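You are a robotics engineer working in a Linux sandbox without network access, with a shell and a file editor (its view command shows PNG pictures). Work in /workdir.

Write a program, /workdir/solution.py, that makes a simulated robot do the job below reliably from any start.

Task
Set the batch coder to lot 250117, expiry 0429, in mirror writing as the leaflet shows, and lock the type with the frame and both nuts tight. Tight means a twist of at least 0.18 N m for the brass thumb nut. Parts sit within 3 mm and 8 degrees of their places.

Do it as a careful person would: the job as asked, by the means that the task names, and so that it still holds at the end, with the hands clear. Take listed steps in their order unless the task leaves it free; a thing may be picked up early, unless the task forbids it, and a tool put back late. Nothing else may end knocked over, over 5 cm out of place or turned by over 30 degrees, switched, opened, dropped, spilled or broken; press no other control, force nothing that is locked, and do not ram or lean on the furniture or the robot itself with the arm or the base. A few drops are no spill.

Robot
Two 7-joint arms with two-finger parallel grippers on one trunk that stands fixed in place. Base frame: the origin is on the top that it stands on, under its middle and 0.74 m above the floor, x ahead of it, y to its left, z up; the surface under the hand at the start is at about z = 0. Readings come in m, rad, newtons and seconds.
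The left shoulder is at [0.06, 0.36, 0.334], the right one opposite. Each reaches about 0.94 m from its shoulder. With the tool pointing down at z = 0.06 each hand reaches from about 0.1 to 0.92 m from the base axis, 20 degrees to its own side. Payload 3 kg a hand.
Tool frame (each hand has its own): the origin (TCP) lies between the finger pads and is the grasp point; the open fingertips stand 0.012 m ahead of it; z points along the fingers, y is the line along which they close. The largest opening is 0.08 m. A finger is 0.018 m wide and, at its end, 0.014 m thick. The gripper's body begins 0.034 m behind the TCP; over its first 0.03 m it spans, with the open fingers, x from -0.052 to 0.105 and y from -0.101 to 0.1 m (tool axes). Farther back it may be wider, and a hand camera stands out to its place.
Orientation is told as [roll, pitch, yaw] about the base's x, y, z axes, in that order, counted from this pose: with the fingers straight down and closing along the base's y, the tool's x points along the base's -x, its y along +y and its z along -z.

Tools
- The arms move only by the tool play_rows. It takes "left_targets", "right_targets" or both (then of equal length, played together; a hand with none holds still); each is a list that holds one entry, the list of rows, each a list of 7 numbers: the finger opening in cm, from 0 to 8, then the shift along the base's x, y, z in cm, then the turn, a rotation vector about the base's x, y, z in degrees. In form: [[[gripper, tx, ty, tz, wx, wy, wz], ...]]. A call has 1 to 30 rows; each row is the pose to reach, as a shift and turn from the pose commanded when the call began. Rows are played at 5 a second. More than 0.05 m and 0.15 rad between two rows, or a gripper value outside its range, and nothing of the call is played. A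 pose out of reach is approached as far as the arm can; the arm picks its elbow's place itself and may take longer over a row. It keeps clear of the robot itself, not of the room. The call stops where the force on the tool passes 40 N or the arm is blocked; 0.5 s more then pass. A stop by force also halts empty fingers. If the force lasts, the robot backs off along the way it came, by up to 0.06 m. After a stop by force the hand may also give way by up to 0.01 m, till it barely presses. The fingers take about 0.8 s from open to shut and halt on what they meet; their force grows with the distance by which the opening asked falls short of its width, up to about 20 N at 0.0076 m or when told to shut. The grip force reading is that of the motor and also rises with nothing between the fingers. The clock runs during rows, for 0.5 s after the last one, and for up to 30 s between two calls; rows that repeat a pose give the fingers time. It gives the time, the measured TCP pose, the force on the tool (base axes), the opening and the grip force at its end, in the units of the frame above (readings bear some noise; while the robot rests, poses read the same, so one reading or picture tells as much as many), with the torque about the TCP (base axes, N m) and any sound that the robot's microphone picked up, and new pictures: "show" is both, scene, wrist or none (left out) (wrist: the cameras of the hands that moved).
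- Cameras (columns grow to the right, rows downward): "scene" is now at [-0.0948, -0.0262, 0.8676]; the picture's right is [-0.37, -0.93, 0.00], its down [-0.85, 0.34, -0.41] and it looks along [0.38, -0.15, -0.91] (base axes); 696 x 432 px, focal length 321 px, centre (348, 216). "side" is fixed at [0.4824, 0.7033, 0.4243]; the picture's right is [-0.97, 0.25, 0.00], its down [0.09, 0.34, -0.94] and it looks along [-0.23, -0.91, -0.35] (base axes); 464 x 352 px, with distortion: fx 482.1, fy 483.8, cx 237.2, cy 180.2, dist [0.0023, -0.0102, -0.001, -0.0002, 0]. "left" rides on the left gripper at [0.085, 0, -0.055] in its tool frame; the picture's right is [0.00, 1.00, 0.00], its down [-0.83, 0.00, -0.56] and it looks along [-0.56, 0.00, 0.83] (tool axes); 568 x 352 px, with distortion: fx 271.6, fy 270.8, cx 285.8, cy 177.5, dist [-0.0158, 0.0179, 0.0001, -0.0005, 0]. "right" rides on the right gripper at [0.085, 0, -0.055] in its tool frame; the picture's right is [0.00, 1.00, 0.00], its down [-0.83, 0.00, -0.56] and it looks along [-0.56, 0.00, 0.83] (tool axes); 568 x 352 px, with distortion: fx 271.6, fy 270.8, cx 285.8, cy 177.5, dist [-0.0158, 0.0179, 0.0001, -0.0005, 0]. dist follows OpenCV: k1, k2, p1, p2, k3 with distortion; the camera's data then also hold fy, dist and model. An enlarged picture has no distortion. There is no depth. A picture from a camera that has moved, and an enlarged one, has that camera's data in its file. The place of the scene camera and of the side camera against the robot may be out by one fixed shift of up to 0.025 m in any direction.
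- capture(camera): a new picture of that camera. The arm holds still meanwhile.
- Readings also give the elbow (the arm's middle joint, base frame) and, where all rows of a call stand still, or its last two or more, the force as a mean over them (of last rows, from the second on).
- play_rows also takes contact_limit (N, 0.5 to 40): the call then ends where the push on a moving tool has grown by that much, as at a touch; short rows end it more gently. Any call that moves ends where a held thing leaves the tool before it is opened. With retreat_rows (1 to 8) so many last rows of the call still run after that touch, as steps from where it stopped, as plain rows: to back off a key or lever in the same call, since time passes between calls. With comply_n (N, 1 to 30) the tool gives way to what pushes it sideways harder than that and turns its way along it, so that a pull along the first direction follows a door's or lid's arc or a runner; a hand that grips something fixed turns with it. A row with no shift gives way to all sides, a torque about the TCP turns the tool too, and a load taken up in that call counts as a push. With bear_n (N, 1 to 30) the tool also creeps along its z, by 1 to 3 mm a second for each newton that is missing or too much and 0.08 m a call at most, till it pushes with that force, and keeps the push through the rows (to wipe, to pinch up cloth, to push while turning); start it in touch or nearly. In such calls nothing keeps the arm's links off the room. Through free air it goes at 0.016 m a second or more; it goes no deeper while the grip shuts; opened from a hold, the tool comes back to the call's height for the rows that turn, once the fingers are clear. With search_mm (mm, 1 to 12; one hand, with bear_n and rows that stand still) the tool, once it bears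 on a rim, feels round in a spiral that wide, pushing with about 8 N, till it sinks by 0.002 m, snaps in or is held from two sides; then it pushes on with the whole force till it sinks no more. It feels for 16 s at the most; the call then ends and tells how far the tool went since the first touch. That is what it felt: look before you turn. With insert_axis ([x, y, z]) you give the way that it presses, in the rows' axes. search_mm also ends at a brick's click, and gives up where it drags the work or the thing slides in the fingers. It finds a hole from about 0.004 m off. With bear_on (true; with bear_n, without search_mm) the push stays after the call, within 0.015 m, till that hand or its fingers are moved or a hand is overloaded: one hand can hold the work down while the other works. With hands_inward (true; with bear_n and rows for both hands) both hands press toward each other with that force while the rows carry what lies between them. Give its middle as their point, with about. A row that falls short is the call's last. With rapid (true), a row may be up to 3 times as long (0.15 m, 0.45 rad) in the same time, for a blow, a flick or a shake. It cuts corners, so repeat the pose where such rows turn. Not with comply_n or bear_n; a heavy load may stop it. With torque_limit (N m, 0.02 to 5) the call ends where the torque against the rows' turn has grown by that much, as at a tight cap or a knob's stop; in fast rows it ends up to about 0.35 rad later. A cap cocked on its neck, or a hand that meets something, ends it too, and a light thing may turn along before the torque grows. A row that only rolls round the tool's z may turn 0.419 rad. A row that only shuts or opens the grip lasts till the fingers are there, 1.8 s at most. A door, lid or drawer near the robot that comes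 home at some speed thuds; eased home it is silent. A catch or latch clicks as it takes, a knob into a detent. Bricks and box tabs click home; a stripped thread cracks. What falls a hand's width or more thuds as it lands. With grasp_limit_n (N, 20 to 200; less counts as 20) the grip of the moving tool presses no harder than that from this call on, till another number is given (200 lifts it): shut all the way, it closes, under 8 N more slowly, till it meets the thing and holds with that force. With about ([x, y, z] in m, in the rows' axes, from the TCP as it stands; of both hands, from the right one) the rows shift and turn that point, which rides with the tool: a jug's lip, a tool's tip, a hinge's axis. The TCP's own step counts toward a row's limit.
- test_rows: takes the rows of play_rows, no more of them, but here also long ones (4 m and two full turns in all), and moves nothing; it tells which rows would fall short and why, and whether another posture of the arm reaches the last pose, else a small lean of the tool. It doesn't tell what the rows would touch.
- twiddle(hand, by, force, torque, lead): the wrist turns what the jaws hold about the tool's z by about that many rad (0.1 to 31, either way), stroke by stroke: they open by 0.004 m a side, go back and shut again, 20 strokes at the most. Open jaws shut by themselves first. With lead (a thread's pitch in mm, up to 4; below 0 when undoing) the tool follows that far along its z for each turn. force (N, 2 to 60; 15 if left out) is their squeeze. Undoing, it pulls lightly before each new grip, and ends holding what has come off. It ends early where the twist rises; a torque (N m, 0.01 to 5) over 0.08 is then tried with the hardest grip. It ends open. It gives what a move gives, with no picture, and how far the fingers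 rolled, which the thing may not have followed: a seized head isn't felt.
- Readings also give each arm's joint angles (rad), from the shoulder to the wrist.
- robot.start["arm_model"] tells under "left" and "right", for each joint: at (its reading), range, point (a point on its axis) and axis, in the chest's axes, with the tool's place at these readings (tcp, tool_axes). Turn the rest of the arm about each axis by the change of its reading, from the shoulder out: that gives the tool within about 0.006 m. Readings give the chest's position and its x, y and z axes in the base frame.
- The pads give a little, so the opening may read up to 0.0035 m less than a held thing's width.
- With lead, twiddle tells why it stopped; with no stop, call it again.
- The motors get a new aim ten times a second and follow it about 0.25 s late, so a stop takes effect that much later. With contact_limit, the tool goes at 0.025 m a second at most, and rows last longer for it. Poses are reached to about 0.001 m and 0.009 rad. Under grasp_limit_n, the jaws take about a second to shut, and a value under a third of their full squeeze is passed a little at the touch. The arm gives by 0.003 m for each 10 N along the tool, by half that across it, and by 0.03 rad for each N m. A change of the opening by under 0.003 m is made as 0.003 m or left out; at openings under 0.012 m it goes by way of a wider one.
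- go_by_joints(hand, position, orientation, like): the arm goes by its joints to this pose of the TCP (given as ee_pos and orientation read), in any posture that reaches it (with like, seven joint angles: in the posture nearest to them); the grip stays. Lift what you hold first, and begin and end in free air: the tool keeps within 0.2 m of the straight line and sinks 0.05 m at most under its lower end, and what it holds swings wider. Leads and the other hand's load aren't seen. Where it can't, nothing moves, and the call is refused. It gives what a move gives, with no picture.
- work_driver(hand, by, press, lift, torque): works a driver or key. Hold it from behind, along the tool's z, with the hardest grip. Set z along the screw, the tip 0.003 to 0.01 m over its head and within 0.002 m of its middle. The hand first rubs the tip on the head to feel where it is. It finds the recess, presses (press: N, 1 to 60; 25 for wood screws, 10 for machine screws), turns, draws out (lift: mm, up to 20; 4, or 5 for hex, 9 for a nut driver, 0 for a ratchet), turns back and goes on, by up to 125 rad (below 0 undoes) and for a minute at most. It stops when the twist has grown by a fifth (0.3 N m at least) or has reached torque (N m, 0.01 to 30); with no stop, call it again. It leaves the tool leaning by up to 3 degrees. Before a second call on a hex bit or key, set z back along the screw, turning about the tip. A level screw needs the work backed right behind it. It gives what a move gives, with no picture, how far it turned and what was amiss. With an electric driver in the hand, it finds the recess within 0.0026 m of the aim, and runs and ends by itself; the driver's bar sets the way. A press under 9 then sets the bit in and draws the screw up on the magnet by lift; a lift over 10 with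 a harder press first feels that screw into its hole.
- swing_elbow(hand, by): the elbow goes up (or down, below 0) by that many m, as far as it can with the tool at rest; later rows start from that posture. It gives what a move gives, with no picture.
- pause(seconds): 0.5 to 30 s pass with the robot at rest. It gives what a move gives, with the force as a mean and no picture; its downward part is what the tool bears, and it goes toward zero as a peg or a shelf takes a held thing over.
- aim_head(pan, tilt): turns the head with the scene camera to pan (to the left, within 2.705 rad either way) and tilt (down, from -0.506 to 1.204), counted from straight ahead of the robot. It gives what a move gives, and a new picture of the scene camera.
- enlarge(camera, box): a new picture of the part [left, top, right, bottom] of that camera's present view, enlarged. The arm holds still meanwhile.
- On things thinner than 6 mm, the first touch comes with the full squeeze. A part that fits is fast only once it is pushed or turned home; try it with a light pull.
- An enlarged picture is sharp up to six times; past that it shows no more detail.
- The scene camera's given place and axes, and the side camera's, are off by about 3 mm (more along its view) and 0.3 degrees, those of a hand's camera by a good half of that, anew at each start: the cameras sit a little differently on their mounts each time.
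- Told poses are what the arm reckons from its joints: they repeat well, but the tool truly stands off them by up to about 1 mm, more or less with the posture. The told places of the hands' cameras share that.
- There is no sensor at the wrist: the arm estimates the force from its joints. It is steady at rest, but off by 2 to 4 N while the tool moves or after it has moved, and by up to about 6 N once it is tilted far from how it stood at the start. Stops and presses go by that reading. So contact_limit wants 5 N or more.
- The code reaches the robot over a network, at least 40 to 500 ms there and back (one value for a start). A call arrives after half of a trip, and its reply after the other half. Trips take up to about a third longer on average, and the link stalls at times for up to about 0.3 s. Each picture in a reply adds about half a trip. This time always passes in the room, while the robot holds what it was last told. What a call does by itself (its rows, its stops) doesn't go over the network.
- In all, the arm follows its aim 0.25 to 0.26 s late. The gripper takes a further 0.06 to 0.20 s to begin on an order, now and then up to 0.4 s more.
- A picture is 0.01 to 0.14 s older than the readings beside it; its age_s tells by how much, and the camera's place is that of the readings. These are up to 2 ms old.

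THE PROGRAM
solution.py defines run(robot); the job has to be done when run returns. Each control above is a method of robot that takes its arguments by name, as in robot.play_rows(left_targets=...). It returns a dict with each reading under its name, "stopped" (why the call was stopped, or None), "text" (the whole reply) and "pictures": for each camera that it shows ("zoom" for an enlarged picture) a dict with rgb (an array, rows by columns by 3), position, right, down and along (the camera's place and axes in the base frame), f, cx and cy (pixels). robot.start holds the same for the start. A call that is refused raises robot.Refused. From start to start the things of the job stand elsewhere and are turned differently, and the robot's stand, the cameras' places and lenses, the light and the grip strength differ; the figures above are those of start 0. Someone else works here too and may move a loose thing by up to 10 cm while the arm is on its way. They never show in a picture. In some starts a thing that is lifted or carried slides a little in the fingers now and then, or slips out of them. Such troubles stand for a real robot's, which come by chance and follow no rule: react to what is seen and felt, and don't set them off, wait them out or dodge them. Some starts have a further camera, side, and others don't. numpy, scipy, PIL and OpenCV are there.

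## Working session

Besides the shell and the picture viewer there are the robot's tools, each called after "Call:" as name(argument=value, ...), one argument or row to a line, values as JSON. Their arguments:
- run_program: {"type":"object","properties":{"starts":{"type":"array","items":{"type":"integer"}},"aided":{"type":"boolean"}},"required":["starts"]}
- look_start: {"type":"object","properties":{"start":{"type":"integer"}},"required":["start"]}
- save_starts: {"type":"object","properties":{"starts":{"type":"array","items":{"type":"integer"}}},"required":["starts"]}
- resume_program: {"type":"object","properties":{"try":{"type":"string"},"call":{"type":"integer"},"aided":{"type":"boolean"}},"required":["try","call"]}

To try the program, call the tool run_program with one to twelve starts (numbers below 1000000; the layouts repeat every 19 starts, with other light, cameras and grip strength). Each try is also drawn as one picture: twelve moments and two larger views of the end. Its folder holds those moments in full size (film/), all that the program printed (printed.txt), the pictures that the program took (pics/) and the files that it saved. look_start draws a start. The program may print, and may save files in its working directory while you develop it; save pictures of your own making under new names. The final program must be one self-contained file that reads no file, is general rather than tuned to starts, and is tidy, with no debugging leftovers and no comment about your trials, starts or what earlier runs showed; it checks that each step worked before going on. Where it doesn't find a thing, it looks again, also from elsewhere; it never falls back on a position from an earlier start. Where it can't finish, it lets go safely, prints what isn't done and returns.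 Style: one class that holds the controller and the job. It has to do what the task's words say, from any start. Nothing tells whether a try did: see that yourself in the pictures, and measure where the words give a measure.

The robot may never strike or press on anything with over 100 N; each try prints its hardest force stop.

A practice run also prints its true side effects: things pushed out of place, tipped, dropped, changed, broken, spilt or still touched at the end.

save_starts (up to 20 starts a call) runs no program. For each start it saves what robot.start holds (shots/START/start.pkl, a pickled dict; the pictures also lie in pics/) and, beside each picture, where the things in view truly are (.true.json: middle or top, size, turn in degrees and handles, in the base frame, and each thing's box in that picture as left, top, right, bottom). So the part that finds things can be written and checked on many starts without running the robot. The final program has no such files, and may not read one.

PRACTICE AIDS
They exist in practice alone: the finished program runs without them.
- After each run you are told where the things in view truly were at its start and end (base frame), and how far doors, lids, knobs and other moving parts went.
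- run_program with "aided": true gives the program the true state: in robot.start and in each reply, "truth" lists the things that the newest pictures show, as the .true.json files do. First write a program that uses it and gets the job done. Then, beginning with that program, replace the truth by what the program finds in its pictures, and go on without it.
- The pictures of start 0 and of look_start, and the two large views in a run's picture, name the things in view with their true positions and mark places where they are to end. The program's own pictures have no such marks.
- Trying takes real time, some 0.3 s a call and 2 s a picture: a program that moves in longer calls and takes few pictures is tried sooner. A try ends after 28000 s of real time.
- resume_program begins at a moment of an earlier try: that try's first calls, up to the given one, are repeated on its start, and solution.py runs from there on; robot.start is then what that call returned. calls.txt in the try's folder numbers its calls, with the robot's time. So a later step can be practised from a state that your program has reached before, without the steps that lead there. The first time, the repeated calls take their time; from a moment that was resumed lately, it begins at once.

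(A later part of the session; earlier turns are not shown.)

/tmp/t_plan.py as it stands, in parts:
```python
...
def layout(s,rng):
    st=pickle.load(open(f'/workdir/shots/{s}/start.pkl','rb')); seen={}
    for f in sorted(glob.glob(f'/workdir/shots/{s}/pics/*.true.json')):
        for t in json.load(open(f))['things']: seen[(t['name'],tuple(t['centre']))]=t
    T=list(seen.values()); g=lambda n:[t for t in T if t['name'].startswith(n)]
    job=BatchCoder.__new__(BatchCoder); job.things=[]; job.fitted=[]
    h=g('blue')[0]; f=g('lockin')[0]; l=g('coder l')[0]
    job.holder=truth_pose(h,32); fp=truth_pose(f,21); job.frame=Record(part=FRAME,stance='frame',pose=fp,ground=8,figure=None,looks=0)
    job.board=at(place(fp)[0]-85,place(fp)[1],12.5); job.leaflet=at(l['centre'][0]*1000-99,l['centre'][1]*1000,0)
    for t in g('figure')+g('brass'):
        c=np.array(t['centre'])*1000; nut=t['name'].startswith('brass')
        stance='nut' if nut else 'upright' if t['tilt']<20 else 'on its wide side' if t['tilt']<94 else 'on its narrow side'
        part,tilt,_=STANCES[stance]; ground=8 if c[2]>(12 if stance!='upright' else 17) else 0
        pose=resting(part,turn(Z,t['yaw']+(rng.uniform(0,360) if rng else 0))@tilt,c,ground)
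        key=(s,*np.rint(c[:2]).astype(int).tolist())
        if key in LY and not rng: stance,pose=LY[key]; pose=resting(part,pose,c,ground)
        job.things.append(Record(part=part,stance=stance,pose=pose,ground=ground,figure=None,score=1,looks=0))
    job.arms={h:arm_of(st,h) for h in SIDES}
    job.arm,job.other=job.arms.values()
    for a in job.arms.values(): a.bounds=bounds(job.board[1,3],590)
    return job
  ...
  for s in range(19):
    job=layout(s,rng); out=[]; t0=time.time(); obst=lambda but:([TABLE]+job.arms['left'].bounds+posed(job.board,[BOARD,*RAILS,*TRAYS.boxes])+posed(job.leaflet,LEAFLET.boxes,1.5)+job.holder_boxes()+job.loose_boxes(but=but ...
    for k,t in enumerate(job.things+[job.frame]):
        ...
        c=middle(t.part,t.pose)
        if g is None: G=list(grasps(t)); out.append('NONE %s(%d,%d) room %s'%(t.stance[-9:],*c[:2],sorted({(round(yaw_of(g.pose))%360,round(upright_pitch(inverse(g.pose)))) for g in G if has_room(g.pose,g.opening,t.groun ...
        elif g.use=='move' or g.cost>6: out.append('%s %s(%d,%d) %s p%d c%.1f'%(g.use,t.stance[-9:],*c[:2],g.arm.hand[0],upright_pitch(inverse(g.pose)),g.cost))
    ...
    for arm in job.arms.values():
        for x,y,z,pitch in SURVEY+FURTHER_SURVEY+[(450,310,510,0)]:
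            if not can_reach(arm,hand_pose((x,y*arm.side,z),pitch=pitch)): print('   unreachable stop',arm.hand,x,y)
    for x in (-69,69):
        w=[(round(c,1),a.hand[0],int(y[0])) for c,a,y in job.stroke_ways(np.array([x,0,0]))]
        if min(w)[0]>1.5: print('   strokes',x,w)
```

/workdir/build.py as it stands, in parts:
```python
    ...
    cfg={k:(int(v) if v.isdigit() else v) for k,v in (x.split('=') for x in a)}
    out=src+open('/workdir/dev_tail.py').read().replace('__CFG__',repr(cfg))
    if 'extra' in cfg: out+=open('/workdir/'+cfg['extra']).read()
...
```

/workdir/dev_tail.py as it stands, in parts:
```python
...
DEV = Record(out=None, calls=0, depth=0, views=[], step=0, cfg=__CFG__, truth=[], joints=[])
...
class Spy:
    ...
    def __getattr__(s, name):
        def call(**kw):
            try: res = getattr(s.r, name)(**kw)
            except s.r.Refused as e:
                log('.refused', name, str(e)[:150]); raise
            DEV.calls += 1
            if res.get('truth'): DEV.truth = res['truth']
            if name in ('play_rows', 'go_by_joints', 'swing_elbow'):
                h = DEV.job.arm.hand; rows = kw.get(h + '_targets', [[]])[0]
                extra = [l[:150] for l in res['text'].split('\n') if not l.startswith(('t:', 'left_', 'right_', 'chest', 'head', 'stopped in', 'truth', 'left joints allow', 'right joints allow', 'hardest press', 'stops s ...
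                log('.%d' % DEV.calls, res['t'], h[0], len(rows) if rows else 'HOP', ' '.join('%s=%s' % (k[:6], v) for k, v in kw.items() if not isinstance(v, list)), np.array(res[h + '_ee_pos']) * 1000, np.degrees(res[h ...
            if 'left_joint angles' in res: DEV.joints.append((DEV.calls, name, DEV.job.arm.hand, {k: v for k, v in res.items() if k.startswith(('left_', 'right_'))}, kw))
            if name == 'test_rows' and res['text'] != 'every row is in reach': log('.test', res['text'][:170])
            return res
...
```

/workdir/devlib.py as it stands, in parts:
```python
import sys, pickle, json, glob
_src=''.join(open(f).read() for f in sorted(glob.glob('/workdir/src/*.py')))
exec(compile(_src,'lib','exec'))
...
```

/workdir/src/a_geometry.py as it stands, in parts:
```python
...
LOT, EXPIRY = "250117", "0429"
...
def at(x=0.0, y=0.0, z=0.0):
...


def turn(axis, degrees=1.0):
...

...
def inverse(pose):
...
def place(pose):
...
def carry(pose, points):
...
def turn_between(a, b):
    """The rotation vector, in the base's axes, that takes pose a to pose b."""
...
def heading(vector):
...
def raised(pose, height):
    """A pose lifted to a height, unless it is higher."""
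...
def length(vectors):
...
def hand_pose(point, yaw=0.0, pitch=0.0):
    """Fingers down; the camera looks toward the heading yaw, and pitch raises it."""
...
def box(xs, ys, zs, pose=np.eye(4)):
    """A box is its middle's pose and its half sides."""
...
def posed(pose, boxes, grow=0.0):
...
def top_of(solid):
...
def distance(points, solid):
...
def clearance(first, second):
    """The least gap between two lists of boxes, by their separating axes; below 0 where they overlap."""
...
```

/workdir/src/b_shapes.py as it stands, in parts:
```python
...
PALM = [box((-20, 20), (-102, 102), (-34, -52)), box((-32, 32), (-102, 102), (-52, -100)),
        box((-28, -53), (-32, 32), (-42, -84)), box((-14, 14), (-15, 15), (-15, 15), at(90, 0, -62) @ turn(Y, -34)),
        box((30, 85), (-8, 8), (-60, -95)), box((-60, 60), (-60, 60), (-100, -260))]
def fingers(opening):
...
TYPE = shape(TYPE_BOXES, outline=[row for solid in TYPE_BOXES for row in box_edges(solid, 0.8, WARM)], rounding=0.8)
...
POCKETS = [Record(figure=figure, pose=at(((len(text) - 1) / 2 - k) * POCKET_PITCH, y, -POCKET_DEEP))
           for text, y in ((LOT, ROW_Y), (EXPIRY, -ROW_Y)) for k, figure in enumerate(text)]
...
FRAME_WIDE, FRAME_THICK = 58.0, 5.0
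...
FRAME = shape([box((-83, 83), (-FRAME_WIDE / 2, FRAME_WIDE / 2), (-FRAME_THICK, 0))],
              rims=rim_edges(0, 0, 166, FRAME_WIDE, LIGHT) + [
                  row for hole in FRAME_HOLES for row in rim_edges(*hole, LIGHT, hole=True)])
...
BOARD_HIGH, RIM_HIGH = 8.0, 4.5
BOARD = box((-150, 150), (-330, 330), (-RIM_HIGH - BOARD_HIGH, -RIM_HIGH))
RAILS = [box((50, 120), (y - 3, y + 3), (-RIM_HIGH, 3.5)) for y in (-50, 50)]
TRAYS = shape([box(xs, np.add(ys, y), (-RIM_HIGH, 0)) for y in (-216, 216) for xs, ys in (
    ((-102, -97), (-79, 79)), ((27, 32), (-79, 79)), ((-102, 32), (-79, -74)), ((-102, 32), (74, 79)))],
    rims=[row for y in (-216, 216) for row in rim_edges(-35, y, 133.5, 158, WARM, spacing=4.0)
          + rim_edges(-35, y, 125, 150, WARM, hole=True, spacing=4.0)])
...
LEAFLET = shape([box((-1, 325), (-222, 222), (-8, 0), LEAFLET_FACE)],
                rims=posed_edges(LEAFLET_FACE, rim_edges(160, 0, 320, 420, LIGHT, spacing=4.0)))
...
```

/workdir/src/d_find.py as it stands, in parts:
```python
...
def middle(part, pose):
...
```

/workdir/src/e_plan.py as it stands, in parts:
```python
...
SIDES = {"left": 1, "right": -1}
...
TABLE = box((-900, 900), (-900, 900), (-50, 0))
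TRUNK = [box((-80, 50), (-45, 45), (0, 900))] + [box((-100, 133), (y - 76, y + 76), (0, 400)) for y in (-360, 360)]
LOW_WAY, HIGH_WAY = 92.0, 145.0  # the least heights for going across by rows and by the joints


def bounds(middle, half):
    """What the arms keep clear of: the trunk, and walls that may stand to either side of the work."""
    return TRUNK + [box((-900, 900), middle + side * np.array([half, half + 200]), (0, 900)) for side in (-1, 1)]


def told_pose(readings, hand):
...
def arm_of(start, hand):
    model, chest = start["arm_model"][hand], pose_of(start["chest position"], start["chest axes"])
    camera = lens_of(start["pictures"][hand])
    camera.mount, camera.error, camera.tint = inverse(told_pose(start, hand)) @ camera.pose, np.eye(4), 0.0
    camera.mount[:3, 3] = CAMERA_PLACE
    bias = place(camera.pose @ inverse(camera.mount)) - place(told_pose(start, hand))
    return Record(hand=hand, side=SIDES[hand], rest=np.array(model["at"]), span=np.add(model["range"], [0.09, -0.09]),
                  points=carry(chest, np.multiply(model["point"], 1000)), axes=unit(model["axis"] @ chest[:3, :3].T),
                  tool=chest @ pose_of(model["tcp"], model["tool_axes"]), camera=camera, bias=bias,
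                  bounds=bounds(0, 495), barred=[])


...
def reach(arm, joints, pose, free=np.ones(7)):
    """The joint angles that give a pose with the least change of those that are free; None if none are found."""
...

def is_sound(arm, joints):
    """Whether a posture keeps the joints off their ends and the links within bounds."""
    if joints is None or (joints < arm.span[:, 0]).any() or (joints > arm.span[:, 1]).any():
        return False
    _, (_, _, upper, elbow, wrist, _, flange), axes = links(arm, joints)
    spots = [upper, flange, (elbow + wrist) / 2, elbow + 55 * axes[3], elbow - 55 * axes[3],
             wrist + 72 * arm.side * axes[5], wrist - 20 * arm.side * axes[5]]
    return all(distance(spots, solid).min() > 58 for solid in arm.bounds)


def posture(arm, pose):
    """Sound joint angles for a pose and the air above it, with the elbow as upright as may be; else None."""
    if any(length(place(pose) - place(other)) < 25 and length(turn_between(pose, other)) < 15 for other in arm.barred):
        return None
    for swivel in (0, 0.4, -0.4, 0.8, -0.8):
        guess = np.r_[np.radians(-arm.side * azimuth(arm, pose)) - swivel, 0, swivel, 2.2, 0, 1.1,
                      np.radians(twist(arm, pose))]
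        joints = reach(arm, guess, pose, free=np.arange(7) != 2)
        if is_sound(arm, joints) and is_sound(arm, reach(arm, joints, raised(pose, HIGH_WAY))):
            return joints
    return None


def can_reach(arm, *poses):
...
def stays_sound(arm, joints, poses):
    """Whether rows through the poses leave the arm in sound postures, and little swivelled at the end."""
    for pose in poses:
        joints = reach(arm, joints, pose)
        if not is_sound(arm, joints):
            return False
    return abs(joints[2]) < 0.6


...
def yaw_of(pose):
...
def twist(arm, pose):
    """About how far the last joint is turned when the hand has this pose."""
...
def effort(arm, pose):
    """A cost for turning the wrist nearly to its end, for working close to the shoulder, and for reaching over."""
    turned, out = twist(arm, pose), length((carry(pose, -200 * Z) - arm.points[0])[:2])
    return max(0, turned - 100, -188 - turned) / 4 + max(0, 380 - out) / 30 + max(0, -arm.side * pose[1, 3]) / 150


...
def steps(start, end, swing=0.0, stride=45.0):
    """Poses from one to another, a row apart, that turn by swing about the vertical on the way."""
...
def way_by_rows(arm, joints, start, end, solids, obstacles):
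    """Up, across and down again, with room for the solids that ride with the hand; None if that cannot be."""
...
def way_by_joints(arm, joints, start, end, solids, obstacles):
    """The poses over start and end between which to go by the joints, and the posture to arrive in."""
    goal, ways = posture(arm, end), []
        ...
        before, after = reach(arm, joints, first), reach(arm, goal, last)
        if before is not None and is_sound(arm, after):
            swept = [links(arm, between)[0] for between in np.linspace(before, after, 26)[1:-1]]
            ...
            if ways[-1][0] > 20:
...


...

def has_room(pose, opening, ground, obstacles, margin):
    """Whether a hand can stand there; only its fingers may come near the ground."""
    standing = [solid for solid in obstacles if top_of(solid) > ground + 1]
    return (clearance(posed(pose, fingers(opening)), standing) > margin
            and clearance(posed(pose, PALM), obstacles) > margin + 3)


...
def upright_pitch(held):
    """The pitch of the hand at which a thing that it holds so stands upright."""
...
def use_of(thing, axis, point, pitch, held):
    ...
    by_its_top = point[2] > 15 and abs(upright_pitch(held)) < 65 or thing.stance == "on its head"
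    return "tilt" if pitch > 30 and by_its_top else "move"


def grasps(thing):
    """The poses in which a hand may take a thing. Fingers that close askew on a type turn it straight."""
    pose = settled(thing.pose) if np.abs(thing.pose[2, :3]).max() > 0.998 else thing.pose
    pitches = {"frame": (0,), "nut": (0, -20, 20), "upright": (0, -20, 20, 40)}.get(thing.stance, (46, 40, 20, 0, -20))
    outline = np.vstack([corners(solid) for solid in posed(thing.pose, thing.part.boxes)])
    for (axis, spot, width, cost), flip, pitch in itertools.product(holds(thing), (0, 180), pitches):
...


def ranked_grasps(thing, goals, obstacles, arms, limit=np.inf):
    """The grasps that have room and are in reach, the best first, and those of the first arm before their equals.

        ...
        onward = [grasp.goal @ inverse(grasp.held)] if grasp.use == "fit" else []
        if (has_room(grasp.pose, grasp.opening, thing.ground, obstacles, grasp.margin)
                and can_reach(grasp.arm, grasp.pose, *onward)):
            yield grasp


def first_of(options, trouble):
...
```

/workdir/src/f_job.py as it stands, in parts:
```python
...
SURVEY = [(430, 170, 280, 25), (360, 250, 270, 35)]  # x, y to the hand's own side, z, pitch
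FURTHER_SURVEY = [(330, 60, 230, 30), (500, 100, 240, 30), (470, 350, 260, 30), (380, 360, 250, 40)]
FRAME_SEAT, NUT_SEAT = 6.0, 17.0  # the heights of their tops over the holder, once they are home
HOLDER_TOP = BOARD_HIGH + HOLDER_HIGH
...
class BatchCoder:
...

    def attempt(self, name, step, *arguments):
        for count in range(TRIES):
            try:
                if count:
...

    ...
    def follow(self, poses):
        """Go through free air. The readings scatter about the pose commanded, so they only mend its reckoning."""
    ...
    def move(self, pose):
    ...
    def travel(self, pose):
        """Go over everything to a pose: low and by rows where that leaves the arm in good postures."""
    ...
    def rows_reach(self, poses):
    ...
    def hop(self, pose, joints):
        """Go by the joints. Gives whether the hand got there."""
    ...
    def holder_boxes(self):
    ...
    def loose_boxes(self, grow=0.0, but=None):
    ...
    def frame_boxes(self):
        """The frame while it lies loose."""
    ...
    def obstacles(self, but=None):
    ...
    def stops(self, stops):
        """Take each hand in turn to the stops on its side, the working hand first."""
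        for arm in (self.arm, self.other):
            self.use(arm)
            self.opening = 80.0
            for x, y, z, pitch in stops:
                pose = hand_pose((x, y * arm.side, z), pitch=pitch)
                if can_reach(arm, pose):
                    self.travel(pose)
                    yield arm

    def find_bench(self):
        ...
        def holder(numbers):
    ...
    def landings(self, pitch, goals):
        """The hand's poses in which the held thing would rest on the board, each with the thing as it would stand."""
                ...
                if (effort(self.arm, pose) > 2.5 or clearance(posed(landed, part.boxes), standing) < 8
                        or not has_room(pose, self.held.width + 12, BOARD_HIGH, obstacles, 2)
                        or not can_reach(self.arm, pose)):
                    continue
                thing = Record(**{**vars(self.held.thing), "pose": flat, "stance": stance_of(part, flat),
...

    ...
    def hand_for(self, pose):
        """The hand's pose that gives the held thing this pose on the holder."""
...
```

```bash
cd /workdir && python3 - <<'E'
import re
def sub(f,a,b,n=1):
    s=open(f).read(); assert s.count(a)>=1,(f,a); 
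    if n==1: assert s.count(a)==1,(f,a,s.count(a))
    open(f,'w').write(s.replace(a,b))
e='src/e_plan.py'; j='src/f_job.py'
sub(e,'''TRUNK = [box((-80, 50), (-45, 45), (0, 900))] + [box((-100, 133), (y - 76, y + 76), (0, 400)) for y in (-360, 360)]
''','''MAST = box((-80, 50), (-45, 45), (0, 900))
''')
sub(e,'''def bounds(middle, half):
    """What the arms keep clear of: the trunk, and walls that may stand to either side of the work."""
    return TRUNK + [box((-900, 900), middle + side * np.array([half, half + 200]), (0, 900)) for side in (-1, 1)]
''','''def bounds(side, middle, half):
    """What an arm keeps clear of: the mast, both arms' feet, and walls that may stand to either side of the work."""
    feet = [box((-100, 60 + room), (y - room, y + room), (0, 400)) for y, room in ((360 * side, 56), (-360 * side, 82))]
    return [MAST, *feet] + [box((-900, 900), middle + way * np.array([half, half + 200]), (0, 900)) for way in (-1, 1)]
''')
sub(e,'''    bias = place(camera.pose @ inverse(camera.mount)) - place(told_pose(start, hand))
''','''    bias = place(camera.pose @ inverse(camera.mount)) - place(told_pose(start, hand))
    free = max(495, abs(told_pose(start, hand)[1, 3]) + 135)
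''')
sub(e,"bounds=bounds(0, 495), barred","bounds=bounds(SIDES[hand], 0, free), barred")
sub(e,'''def is_sound(arm, joints):
    """Whether a posture keeps the joints off their ends and the links within bounds."""
    if joints is None or (joints < arm.span[:, 0]).any() or (joints > arm.span[:, 1]).any():
        return False
''','''def leeway(arm, joints):
    """How far a posture keeps the joints off their ends (in 1/300 rad) and the links within bounds; sound above 0."""
    if joints is None:
        return -np.inf
''')
sub(e,'''    return all(distance(spots, solid).min() > 58 for solid in arm.bounds)
''','''    return min(*300 * (joints - arm.span[:, 0]), *300 * (arm.span[:, 1] - joints),
               *(distance(spots, solid).min() - 58 for solid in arm.bounds))
''')
sub(e,'''    if any(length(place(pose) - place(other)) < 25 and length(turn_between(pose, other)) < 15 for other in arm.barred):
        return None
''','''    if any(length((place(pose) - place(other)) / [25, 25, 70]) < 1 and length(turn_between(pose, other)) < 9
           for other in arm.barred):
        return None
''')
sub(e,"if is_sound(arm, joints) and is_sound(arm, reach(arm, joints, raised(pose, HIGH_WAY))):","if leeway(arm, joints) > 0 and leeway(arm, reach(arm, joints, raised(pose, HIGH_WAY))) > 0:")
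sub(e,'''    """Whether rows through the poses leave the arm in sound postures, and little swivelled at the end."""
    for pose in poses:
        joints = reach(arm, joints, pose)
        if not is_sound(arm, joints):
            return False
    return abs(joints[2]) < 0.6
''','''    """Whether rows through the poses keep the arm as sound as it is, and leave it sound and little swivelled."""
    least = min(0, leeway(arm, joints) - 4)
    for pose in poses:
        joints = reach(arm, joints, pose)
        if leeway(arm, joints) < least:
            return False
    return leeway(arm, joints) > 0 and abs(joints[2]) < 0.6
''')
sub(e,'''    turned, out = twist(arm, pose), length((carry(pose, -200 * Z) - arm.points[0])[:2])
    return max(0, turned - 100, -188 - turned) / 4 + max(0, 380 - out) / 30 + max(0, -arm.side * pose[1, 3]) / 150
''','''    turned, wrist = twist(arm, pose), carry(pose, -200 * Z)
    return (max(0, turned - 100, -188 - turned) / 4 + max(0, 380 - length((wrist - arm.points[0])[:2])) / 30
            + (max(0, -arm.side * wrist[1]) / 130) ** 2)
''')
sub(e,"if before is not None and is_sound(arm, after):","if before is not None and leeway(arm, after) > 0:")
sub(e,'return "tilt" if pitch > 30 and','return "tilt" if pitch >= 40 and')
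sub(e,'''    pitches = {"frame": (0,), "nut": (0, -20, 20), "upright": (0, -20, 20, 40)}.get(thing.stance, (46, 40, 20, 0, -20))
''','''    pitches = (0,) if thing.part is FRAME else (0, -20, 20, -31, 31, 40, 46)
''')
sub(e,'''def ranked_grasps(thing, goals, obstacles, arms, limit=np.inf):''','''def ranked_grasps(thing, goals, obstacles, arms, limit=np.inf):''')
sub(e,"if (has_room(grasp.pose, grasp.opening, thing.ground, obstacles, grasp.margin)\n","if (has_room(grasp.pose, grasp.opening, thing.ground, obstacles + grasp.arm.bounds, grasp.margin)\n")
E
grep -n "obstacles()\|obstacles(but\|\.bounds\|travel(\|first_of" src/f_job.py
```

```text
114:    def travel(self, pose):
120:                self.obstacles())
150:        self.travel(hand_pose((450, 310 * self.arm.side, 510)))
176:            return self.arm.bounds + [box((0, 900), (-900, 900), (0, 100)), box((520, 900), (-900, 900), (0, 170))]
177:        return ([TABLE, *self.arm.bounds] + posed(self.board, [BOARD, *RAILS, *TRAYS.boxes]) + self.holder_boxes()
218:                    self.travel(pose)
241:        self.arm.bounds = self.other.bounds = bounds(board[1, 3], 590)
281:            self.travel(first_of((pose for pose in poses if can_reach(arm, pose)), "the holder is out of reach"))
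347:        self.travel(first_of((pose for pose in poses if has_room(pose, opening, 0, self.obstacles(), 5)
392:        for grasp in ranked_grasps(thing, goals, self.obstacles(but=thing), (self.arm, self.other)):
421:        self.travel(at(z=35) @ grasp.pose)
441:        pose, thing = first_of(itertools.chain(self.landings(pitch, goals), self.landings(pitch, ())),
443:        self.travel(at(z=20) @ pose)
454:        part, held, obstacles = self.held.thing.part, self.held.pose, self.obstacles()
488:        self.travel(self.hand_for(at(z=high) @ seat))
544:        self.travel(first_of((pose for pose in sides if can_reach(self.arm, pose)
545:                              and has_room(pose, FRAME_WIDE, 0, self.obstacles(), 5)), "there is no room beside it"))
612:        _, arm, (first, last) = first_of(sorted(self.stroke_ways(stud), key=lambda way: way[0]), "it is out of reach")
618:            self.travel(at(z=20) @ nut @ grasp)
```

```bash
cd /workdir && cat > /tmp/ed.py <<'E'
def sub(f,a,b,n=1):
    f='/workdir/src/'+{'a':'a_geometry','b':'b_shapes','c':'c_fit','d':'d_find','e':'e_plan','f':'f_job'}[f]+'.py' if len(f)==1 else f
    s=open(f).read(); assert s.count(a)>=1,(f,a)
    if n==1: assert s.count(a)==1,(f,a,s.count(a))
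    open(f,'w').write(s.replace(a,b))
E
python3 - <<'E'
exec(open('/tmp/ed.py').read())
sub('e','''def has_room(pose, opening, ground, obstacles, margin):
    """Whether a hand can stand there; only its fingers may come near the ground."""
    standing = [solid for solid in obstacles if top_of(solid) > ground + 1]
    return (clearance(posed(pose, fingers(opening)), standing) > margin
            and clearance(posed(pose, PALM), obstacles) > margin + 3)
''','''def can_stand(arm, pose, opening, obstacles, margin=5, ground=0):
    """Whether a hand has room at a pose and reaches it; only its fingers may come near the ground."""
    standing = [solid for solid in obstacles if top_of(solid) > ground + 1]
    return (clearance(posed(pose, fingers(opening)), standing) > margin
            and clearance(posed(pose, PALM), obstacles + arm.bounds) > margin + 3 and can_reach(arm, pose))
''')
sub('e','''        if (has_room(grasp.pose, grasp.opening, thing.ground, obstacles + grasp.arm.bounds, grasp.margin)
                and can_reach(grasp.arm, grasp.pose, *onward)):
''','''        if (can_stand(grasp.arm, grasp.pose, grasp.opening, obstacles, grasp.margin, thing.ground)
                and can_reach(grasp.arm, *onward)):
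''')
sub('f','''    def travel(self, pose):
        """Go over everything to a pose: low and by rows where that leaves the arm in good postures."""
''','''    def travel(self, poses):
        """Go to the first of some poses to which a way is free."""
        if not any(map(self.go, itertools.islice(poses, 8))):
            raise RuntimeError("no way is free")

    def go(self, pose):
        """Go to a pose, if need be by way of open air. Gives whether that worked; if not, the pose is barred."""
        if self.go_across(pose) or self.go_across(hand_pose((400, 170 * self.arm.side, 250))) and self.go_across(pose):
            return True
        self.arm.barred.append(pose)
        return False

    def go_across(self, pose):
        """Go over everything: low and by rows where that leaves the arm in good postures, else by the joints."""
''')
sub('f','''                self.obstacles())
        if (way := way_by_rows(*task)) and self.rows_reach(way):
            return self.follow(way)
        if way := way_by_joints(*task):
            first, last, joints = way
            self.move(first)
            if self.hop(last, joints) and self.rows_reach(steps(last, pose)):
                return self.move(pose)
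        self.arm.barred.append(pose)
        raise RuntimeError("no way is free")
''','''                self.obstacles() + self.arm.bounds)
        if (way := way_by_rows(*task)) and self.rows_reach(way):
            self.follow(way)
            return True
        if way := way_by_joints(*task):
            first, last, joints = way
            self.move(first)
            if self.hop(last, joints) and self.rows_reach(steps(last, pose)):
                self.move(pose)
                return True
        return False
''')
sub('f',"self.travel(hand_pose((450, 310 * self.arm.side, 510)))","self.travel(hand_pose((x, y * self.arm.side, z)) for x, y, z in PARKING)")
sub('f','''FRAME_SEAT, NUT_SEAT =''','''PARKING = [(400, 320, 660), (450, 310, 510), (400, 250, 600)]
FRAME_SEAT, NUT_SEAT =''')
sub('f',"return self.arm.bounds + [box((0, 900)","return [box((0, 900)")
sub('f',"return ([TABLE, *self.arm.bounds] + posed","return ([TABLE] + posed")
sub('f','''                if can_reach(arm, pose):
                    self.travel(pose)
                    yield arm
''','''                if can_reach(arm, pose) and self.go(pose):
                    yield arm
''')
sub('f','''        self.arm.bounds = self.other.bounds = bounds(board[1, 3], 590)
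''','''        for arm in (self.arm, self.other):
            arm.bounds = bounds(arm.side, board[1, 3], 590)
''')
sub('f','''self.travel(first_of((pose for pose in poses if can_reach(arm, pose)), "the holder is out of reach"))''','''self.travel(pose for pose in poses if can_reach(arm, pose))''')
sub('f','''        self.travel(first_of((pose for pose in poses if has_room(pose, opening, 0, self.obstacles(), 5)
                              and can_reach(self.arm, pose)), "there is no room to look at it"))
''','''        self.travel(pose for pose in poses if can_stand(self.arm, pose, opening, self.obstacles()))
''')
sub('f','''        self.travel(at(z=35) @ grasp.pose)
        if self.rows_reach''','''        if not self.go(at(z=35) @ grasp.pose):
            return False
        if self.rows_reach''')
sub('f','''        pose, thing = first_of(itertools.chain(self.landings(pitch, goals), self.landings(pitch, ())),
                               "there is no room to put it down")
        self.travel(at(z=20) @ pose)
''','''        landings = itertools.islice(itertools.chain(self.landings(pitch, goals), self.landings(pitch, ())), 8)
        pose, thing = first_of((landing for landing in landings if self.go(at(z=20) @ landing[0])),
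                               "there is no room to put it down")
''')
sub('f','''                        or not has_room(pose, self.held.width + 12, BOARD_HIGH, obstacles, 2)
                        or not can_reach(self.arm, pose)):
''','''                        or not can_stand(self.arm, pose, self.held.width + 12, obstacles, 2, BOARD_HIGH)):
''')
sub('f',"self.travel(self.hand_for(at(z=high) @ seat))","self.travel([self.hand_for(at(z=high) @ seat)])")
sub('f','''        self.travel(first_of((pose for pose in sides if can_reach(self.arm, pose)
                              and has_room(pose, FRAME_WIDE, 0, self.obstacles(), 5)), "there is no room beside it"))
''','''        self.travel(pose for pose in sides if can_stand(self.arm, pose, FRAME_WIDE, self.obstacles()))
''')
sub('f',"self.travel(at(z=20) @ nut @ grasp)","self.travel([at(z=20) @ nut @ grasp])")
sub('f','''    def attempt(self, name, step, *arguments):
''','''    def attempt(self, name, step, *arguments):
        self.arm.barred, self.other.barred = [], []
''')
sub('/workdir/dev_tail.py',"'UNSOUND' if not is_sound(DEV.job.arm, np.array(res[h + '_joint angles'])) else ''","'UNSOUND%.0f' % lw if (lw := leeway(DEV.job.arm, np.array(res[h + '_joint angles']))) < 0 else ''")
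sub('/tmp/t_plan.py',"a.bounds=bounds(job.board[1,3],590)","a.bounds=bounds(a.side,job.board[1,3],590)")
sub('/tmp/t_plan.py',"+job.arms['left'].bounds+","+")
sub('/tmp/t_plan.py',"if g is None: G=list(grasps(t)); out.append('NONE %s(%d,%d) room %s'%(t.stance[-9:],*c[:2],sorted({(round(yaw_of(g.pose))%360,round(upright_pitch(inverse(g.pose)))) for g in G if has_room(g.pose,g.opening,t.ground,obst(t),g.margin)})[::3]))","if g is None: out.append('NONE %s(%d,%d)'%(t.stance[-9:],*c[:2]))")
sub('/tmp/t_plan.py',"[(450,310,510,0)]","[(*PARKING[0],0),(400,170,250,0)]")
sub('/tmp/t_plan.py',"(round(c,1),a.hand","(float(round(c,1)),a.hand")
E
python3 /tmp/t_plan.py; python3 - <<'E'
import sys; sys.path.insert(0,'/workdir')
from devlib import *
st=pickle.load(open('/workdir/shots/9/start.pkl','rb')); a=arm_of(st,'left'); print(a.span.T)
for x,y,z,p in SURVEY+FURTHER_SURVEY+[(*PARKING[0],0)]:
    q=posture(a,hand_pose((x,y,z),pitch=p)); print(q,leeway(a,q))
E
```

```text
0 2.4s move upright(218,-399) r p46 c12.1; move wide side(188,-282) l p-19 c23.8; fit upright(285,-285) l p0 c7.0; fit frame(435,-70) r p0 c6.8
1 2.3s move upright(351,388) l p20 c7.4; move wide side(464,102) l p-19 c13.7; move wide side(463,235) l p31 c13.4; move upright(177,357) r p-31 c16.0; move wide side(287,-269) l p-19 c12.1
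   strokes -69 [(9.2, 'r', 80), (2.1, 'r', 260)]
2 1.1s move upright(322,391) l p40 c8.2; fit upright(217,362) r p0 c10.2; fit upright(140,-187) l p0 c7.3; move wide side(161,67) r p0 c6.4
3 0.7s move upright(395,137) l p0 c5.5; move upright(122,54) l p-31 c7.6
4 0.7s move upright(211,295) l p46 c10.8; move upright(491,-5) l p0 c5.5; fit upright(234,-320) l p0 c7.4
5 0.8s move upright(227,-224) l p0 c8.5; move upright(225,-320) r p46 c11.7; fit upright(345,-288) l p0 c6.5
   unreachable stop left 470 350
   unreachable stop left 380 360
   strokes 69 [(2.1, 'l', 8)]
6 1.6s move wide side(514,67) l p-19 c14.1; move upright(463,189) l p0 c5.5; move upright(206,278) r p-30 c10.0; move upright(224,376) l p46 c11.4; move upright(219,-176) l p0 c7.3
7 0.7s fit upright(223,156) r p0 c6.3; move upright(211,325) l p46 c11.5; fit upright(202,242) r p0 c7.6; move upright(205,-247) l p-31 c8.8
   strokes -69 [(1.6, 'l', 80), (10.1, 'r', 80), (2.0, 'r', 260)]
8 1.1s move upright(308,394) l p40 c8.2; fit upright(211,224) r p0 c7.2; move upright(490,-94) l p0 c6.0; tilt wide side(264,-279) r p46 c7.5
9 2.9s move upright(498,-5) l p0 c6.9; tilt wide side(290,231) r p40 c9.1; move rrow side(516,-169) r p-19 c12.7; move wide side(187,-335) l p-20 c17.2; fit upright(345,-289) l p0 c6.5; fit nut(412,-300) l p0 c7.4
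   unreachable stop left 470 350
   unreachable stop left 380 360
   strokes 69 [(2.1, 'l', 8), (3.1, 'r', 188)]
10 1.0s move wide side(169,185) r p0 c8.2; fit upright(307,-349) l p0 c7.3; move upright(217,-304) r p46 c11.3
11 0.7s move upright(490,191) l p0 c5.5
12 0.6s fit upright(268,-328) l p0 c6.4
13 0.8s move upright(212,314) l p46 c13.0; move upright(227,354) l p46 c11.7; move upright(230,-191) l p0 c7.7
   strokes -69 [(2.1, 'l', 80), (3.1, 'r', 260)]
14 0.8s move upright(206,298) r p-31 c12.6; fit upright(283,293) r p0 c7.1; move upright(483,-168) r p0 c6.1; fit upright(274,-295) l p0 c7.1
15 0.8s fit upright(421,-281) r p0 c6.1; move upright(230,-281) l p0 c10.2
16 1.2s move upright(217,-380) r p45 c11.8; move wide side(183,-191) l p31 c15.2
17 1.2s move upright(385,313) l p20 c6.8; move upright(243,355) l p46 c10.3; move upright(167,244) r p-20 c9.6; move rrow side(109,72) r p20 c7.7; fit nut(316,202) r p0 c6.5
18 0.7s 
[[-2.77 -1.64 -2.77  0.19 -2.77 -0.49 -3.56]
 [ 2.77  1.64  2.77  2.95  2.77  3.03  1.99]]
[ 0.4  -0.09  0.    2.28  0.17  1.37  0.33] 47.012112834953484
[ 0.26 -0.24  0.    2.47  0.15  1.5   0.2 ] 25.514054280045684
[ 0.7  -0.05  0.    2.39  0.35  1.24  0.51] 66.34648655729097
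[0.45 0.27 0.   1.92 0.22 1.43 0.37] 98.94436592439672
[ 0.02 -0.    0.    2.22  0.01  1.44  0.02] 13.634809273856035
[ 0.   -0.12  0.    2.42  0.    1.54  0.  ] 5.016911272172706
[ 0.12 -0.49  0.    1.69  0.    1.94  0.12] 13.669312241531543
```

```bash
cd /workdir && python3 - <<'E'
exec(open('/tmp/ed.py').read())
sub('e',"(max(0, -arm.side * wrist[1]) / 130) ** 2","(max(0, -arm.side * wrist[1]) / 165) ** 2")
E
cat > /tmp/t9.py <<'E'
import sys; sys.argv=sys.argv[:1]
exec(open('/tmp/t_plan.py').read().split("if __name__")[0])
print([int(layout(s,None).board[1,3]) for s in range(19)])
for s,x,y in ((9,187,-335),(0,188,-282),(16,183,-191),(17,109,72),(1,463,235),(1,464,102),(6,514,67)):
  job=layout(s,None)
  obst=lambda but:([TABLE]+posed(job.board,[BOARD,*RAILS,*TRAYS.boxes])+posed(job.leaflet,LEAFLET.boxes,1.5)+job.holder_boxes()+job.loose_boxes(but=but)+(job.frame_boxes() if but is not job.frame else []))
  t=[t for t in job.things if length(middle(t.part,t.pose)[:2]-[x,y])<3][0]
  print(s,x,y,'top toward',round(heading(t.pose[:3,2])),t.stance,'board',place(job.board)[:2])
  seen=set()
  for g in ranked_grasps(t,[job.holder],obst(t),list(job.arms.values())):
    k=(g.arm.hand,round(upright_pitch(inverse(g.pose))),round(yaw_of(g.pose)/45))
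    if k in seen: continue
    seen.add(k)
    print('   ',g.use,g.arm.hand, place(g.pose).round(), round(yaw_of(g.pose))%360, round(upright_pitch(inverse(g.pose))), '%.1f'%g.cost,g.margin,g.width,'feet %.0f'%clearance(posed(g.pose,PALM),g.arm.bounds))
    if len(seen)>4: break
E
python3 /tmp/t9.py
```

```text
[-70, 80, 80, -70, 0, -118, 80, 73, 80, -120, -20, -20, -20, 103, -20, -20, -70, 30, -11]
9 187 -335 top toward -177 on its wide side board [ 350. -120.]
    move left [ 189. -335.   15.] 183 -20 14.7 1 22.0 feet 10
    move left [ 190. -335.   15.] 3 40 23.0 -1 22.0 feet 3
0 188 -282 top toward 95 on its wide side board [350. -70.]
    move left [ 184. -282.   15.] 196 -20 22.2 -1 25.0 feet 4
16 183 -191 top toward 139 on its wide side board [350. -70.]
    move left [ 181. -187.   15.] 341 31 14.1 1 17.2 feet 4
    move left [ 176. -185.   18.] 139 20 19.6 -1 17.2 feet 8
    move left [ 176. -185.   18.] 319 -20 19.6 -1 17.2 feet 8
    move left [ 179. -195.   18.] 207 0 24.2 -1 25.0 feet 10
    move left [ 181. -188.   17.] 341 40 24.9 -1 17.2 feet 12
17 109 72 top toward -179 on its narrow side board [300.  30.]
    move right [104.  72.  15.] 1 20 7.6 3 13.0 feet 10
    move right [105.  72.  15.] 1 31 8.4 3 13.0 feet 11
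    move left [104.  72.  15.] 1 20 9.2 3 13.0 feet 10
    move left [105.  72.  15.] 1 31 9.5 3 13.0 feet 11
    move right [120.  72.  18.] 181 0 9.7 3 13.0 feet 11
1 463 235 top toward -1 on its wide side board [300.  80.]
    move left [460. 235.  15.] 179 31 13.4 1 22.0 feet 30
    move right [460. 235.  15.] 179 31 14.1 1 22.0 feet 30
    move left [461. 235.  18.] 359 -20 14.5 1 22.0 feet 30
    move right [461. 235.  18.] 359 -20 16.3 1 22.0 feet 30
    move left [456. 235.  18.] 359 0 20.2 -1 22.0 feet 30
1 464 102 top toward 1 on its wide side board [300.  80.]
    move left [463. 102.  18.] 1 -20 13.7 1 22.0 feet 30
    move left [461. 102.  17.] 181 31 14.4 1 22.0 feet 30
    move right [463. 102.  18.] 1 -20 14.7 1 22.0 feet 30
    move right [461. 102.  17.] 181 31 15.4 1 22.0 feet 30
    move left [456. 102.  18.] 181 20 21.6 -1 22.0 feet 30
6 514 67 top toward 4 on its wide side board [350.  80.]
    move left [509.  67.  18.] 4 -20 14.1 1 22.0 feet 30
    move left [511.  67.  17.] 184 31 14.4 1 22.0 feet 30
    move right [509.  67.  18.] 4 -20 14.8 1 22.0 feet 30
    move right [511.  67.  17.] 184 31 15.2 1 22.0 feet 30
```

```bash
cd /workdir && python3 - <<'E'
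exec(open('/tmp/ed.py').read())
sub('/tmp/t_plan.py',"ground=ground,figure=None,score=1,looks=0))","ground=ground,figure=None if nut else str('zero one two three four five six seven eight nine'.split().index(t['name'].split()[1])),score=1,looks=0))")
E
cat > /tmp/t_order.py <<'E'
import sys; A=sys.argv[1:]; sys.argv=sys.argv[:1]
exec(open('/tmp/t_plan.py').read().split("if __name__")[0])
rng=np.random.default_rng(int(A[0])) if A and A[0]!='-' else None
for s in (map(int,A[1:]) if A[1:] else range(19)):
  job=layout(s,rng); out=[]
  for k,fig in enumerate(list(LOT+EXPIRY)+[None,None]):
    c=[t for t in job.things if t.figure==fig]
    if not c: out.append('no %s'%fig); continue
    t=min(c,key=lambda t:t.stance!='upright')
    goals=[job.holder@POCKETS[k].pose] if t.part is TYPE else [job.holder@at(69,0,17)@turn(Z,y) for y in range(0,360,30)]
    G=[];seen=set()
    for g in ranked_grasps(t,goals,job.obstacles(but=t),list(job.arms.values())):
        key=(g.arm.hand,round(upright_pitch(inverse(g.pose))),round(yaw_of(g.pose)/45))
        if key in seen: continue
        seen.add(key); G.append(g)
        if G[0].cost<9 or len(G)>3: break
    if not G or G[0].cost>=9 or G[0].margin<1: out.append('\n    %s %s (%d,%d) top%d: '%(fig,t.stance,*middle(t.part,t.pose)[:2],heading(t.pose[:3,2]))+'; '.join('%s %s y%d p%d c%.1f m%d w%d f%d'%(g.use,g.arm.hand[0],yaw_of(g.pose)%360,round(upright_pitch(inverse(g.pose))),g.cost,g.margin,g.width,clearance(posed(g.pose,PALM),g.arm.bounds)) for g in G))
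    job.things=[o for o in job.things if o is not t]
  print(s,*out)
E
python3 /tmp/t_order.py
```

```text
0 
    7 upright (218,-399) top0: move l y215 p-20 c11.5 m3 w17 f7; move l y215 p-31 c11.7 m3 w17 f18; move r y306 p46 c12.1 m3 w13 f30; move l y36 p46 c13.0 m3 w17 f28 
    9 on its wide side (188,-282) top95: move l y196 p-20 c22.2 m-1 w25 f3
1 
    5 on its wide side (287,-269) top-131: move l y250 p0 c11.0 m3 w17 f30; move l y250 p-20 c11.2 m3 w17 f30; move l y228 p0 c13.3 m1 w17 f30; move l y239 p20 c14.3 m1 w17 f14 
    1 upright (177,357) top0: move r y165 p-31 c13.5 m3 w17 f6; move r y356 p46 c25.3 m-1 w17 f3 
    1 on its wide side (463,235) top0: move l y179 p31 c13.4 m1 w22 f30; move r y179 p31 c14.1 m1 w22 f30; move l y359 p-20 c14.5 m1 w22 f30; move r y359 p-20 c16.3 m1 w22 f30 
    0 on its wide side (464,102) top1: move l y1 p-20 c13.7 m1 w22 f30; move l y181 p31 c14.4 m1 w22 f30; move r y1 p-20 c14.7 m1 w22 f30; move r y181 p31 c15.4 m1 w22 f30
2
3
4 
    2 upright (211,295) top0: move r y164 p-20 c10.2 m3 w13 f28; move r y175 p0 c10.7 m3 w13 f7; move r y344 p31 c10.8 m3 w13 f10; move r y164 p-31 c10.8 m3 w13 f30
5 
    9 upright (225,-320) top0: move l y169 p0 c10.6 m3 w13 f12; move l y158 p-20 c11.2 m3 w13 f30; move r y338 p46 c11.7 m3 w13 f30; move l y226 p-20 c12.2 m3 w17 f17
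6 
    2 upright (224,376) top0: fit r y201 p0 c10.6 m1 w17 f4; move l y43 p46 c11.4 m3 w17 f30; move r y132 p-31 c11.4 m3 w13 f9; move l y324 p46 c12.9 m3 w13 f30 
    1 upright (206,278) top0: move r y104 p-31 c9.3 m3 w17 f17; move r y115 p-20 c10.5 m3 w17 f6; move r y194 p-20 c10.6 m3 w13 f23; move l y14 p46 c11.5 m3 w13 f30 
    0 on its wide side (514,67) top4: move l y4 p-20 c14.1 m1 w22 f30; move l y184 p31 c14.4 m1 w22 f30; move r y4 p-20 c14.8 m1 w22 f30; move r y184 p31 c15.2 m1 w22 f30
7 
    2 upright (211,325) top0: move l y20 p46 c11.5 m3 w13 f30; move r y200 p-20 c11.9 m3 w13 f24; move r y178 p0 c12.7 m3 w13 f7; move r y20 p31 c13.0 m3 w13 f10
8
9 
    4 on its narrow side (516,-169) top1: move r y1 p-20 c12.7 m3 w13 f30; move l y1 p-20 c13.2 m3 w13 f30; move r y181 p31 c13.4 m3 w13 f30; move l y181 p31 c13.9 m3 w13 f30 
    9 on its wide side (187,-335) top-177: move l y182 p-20 c14.7 m1 w22 f9; move l y2 p40 c23.0 m-1 w22 f3
10 
    9 upright (217,-304) top0: move l y197 p-20 c9.8 m3 w17 f30; move l y186 p0 c10.3 m3 w17 f11; move l y17 p31 c10.3 m3 w17 f16; move l y197 p-31 c10.3 m3 w17 f30
11
12
13 
    2 upright (227,354) top0: fit r y159 p0 c11.1 m1 w17 f8; move l y48 p46 c11.7 m3 w13 f30; move r y137 p-20 c12.9 m1 w17 f9; move r y137 p-31 c13.1 m1 w17 f18 
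    1 upright (212,314) top0: move l y23 p46 c11.6 m3 w13 f30; move r y203 p-20 c11.7 m3 w13 f20; move r y181 p0 c12.5 m3 w13 f8; move l y12 p46 c12.7 m3 w13 f30
14 
    1 upright (206,298) top0: move r y117 p-31 c9.7 m3 w13 f13; move r y207 p-20 c11.4 m3 w17 f8; move r y196 p-20 c12.5 m3 w17 f23; move r y138 p-20 c12.5 m3 w13 f15
15
16 
    7 upright (217,-380) top0: move r y331 p46 c11.8 m3 w13 f30; move r y342 p46 c13.0 m3 w13 f30; move l y173 p0 c13.6 m3 w13 f8; move l y219 p-31 c13.9 m3 w17 f12 
    9 on its wide side (183,-191) top138: move l y340 p31 c14.1 m1 w17 f4; move l y138 p20 c19.6 m-1 w17 f8; move l y318 p-20 c19.6 m-1 w17 f8; move l y206 p0 c24.2 m-1 w25 f10
17 
    1 upright (243,355) top0: move l y346 p46 c10.3 m3 w17 f30; move l y346 p40 c10.4 m3 w17 f30; fit r y166 p0 c10.5 m3 w17 f28; move r y346 p20 c11.6 m3 w17 f21
18
```

```bash
cd /workdir && python3 - <<'E'
exec(open('/tmp/ed.py').read())
sub('e',"(0, -20, 20, -31, 31, 40, 46)","(0, -20, 20, -31, 29, 35, 40, 46)")
sub('e','''def bounds(side, middle, half):
    """What an arm keeps clear of: the mast, both arms' feet, and walls that may stand to either side of the work."""
''','''def bounds(side, left, right):
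    """What an arm keeps clear of: the mast, both arms' feet, and walls that may stand so far to either side."""
''')
sub('e',"return [MAST, *feet] + [box((-900, 900), middle + way * np.array([half, half + 200]), (0, 900)) for way in (-1, 1)]","return [MAST, *feet] + [box((-900, 900), (y, 2 * y), (0, 1200)) for y in (left, -right)]")
sub('e',"bounds(SIDES[hand], 0, free)","bounds(SIDES[hand], free, free)")
sub('f',"bounds(arm.side, board[1, 3], 590)","bounds(arm.side, max(530, 590 + board[1, 3]), 590 - board[1, 3])")
sub('/tmp/t_plan.py',"bounds(a.side,job.board[1,3],590)","bounds(a.side,max(530,590+job.board[1,3]),590-job.board[1,3])")
E
python3 /tmp/t_order.py - 0 9 16 1 | cut -c1-220
```

```text
0 
    7 upright (218,-399) top0: move l y215 p-20 c11.5 m3 w17 f7; move l y215 p-31 c11.7 m3 w17 f18; move r y306 p46 c12.1 m3 w13 f30; move l y36 p46 c13.0 m3 w17 f28 
    9 on its wide side (188,-282) top95: move l y196 p-20 c22.2 m-1 w25 f3
9 
    4 on its narrow side (516,-169) top1: move r y181 p29 c12.3 m1 w13 f30; move r y1 p-20 c12.7 m3 w13 f30; move l y181 p29 c12.8 m1 w13 f30; move l y1 p-20 c13.2 m3 w13 f30 
    9 on its wide side (187,-335) top-177: move l y182 p-20 c14.7 m1 w22 f9; move l y2 p40 c23.0 m-1 w22 f3
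16 
    7 upright (217,-380) top0: move r y331 p46 c11.8 m3 w13 f30; move r y342 p46 c13.0 m3 w13 f30; move l y173 p0 c13.6 m3 w13 f8; move l y219 p-31 c13.9 m3 w17 f12 
    9 on its wide side (183,-191) top138: move l y340 p35 c14.5 m1 w17 f8; move l y138 p20 c19.6 m-1 w17 f8; move l y318 p-20 c19.6 m-1 w17 f8; move l y138 p29 c20.0 m-1 w17 f7
1 
    5 on its wide side (287,-269) top-131: move l y250 p0 c11.0 m3 w17 f30; move l y250 p-20 c11.2 m3 w17 f30; move l y228 p0 c13.3 m1 w17 f30; move l y239 p20 c14.3 m1 w17 f14 
    1 upright (177,357) top0: move r y165 p-31 c13.5 m3 w17 f6; move r y356 p46 c25.3 m-1 w17 f3 
    1 on its wide side (463,235) top0: move l y179 p29 c13.0 m1 w22 f30; move r y179 p29 c14.0 m1 w22 f30; move l y179 p35 c14.0 m1 w22 f30; move r y179 p35 c14.4 m1 w22 f30 
    0 on its wide side (464,102) top1: move l y181 p29 c11.7 m1 w22 f30; move r y181 p29 c12.7 m1 w22 f30; move l y1 p-20 c13.7 m1 w22 f30; move r y1 p-20 c14.7 m1 w22 f30
```

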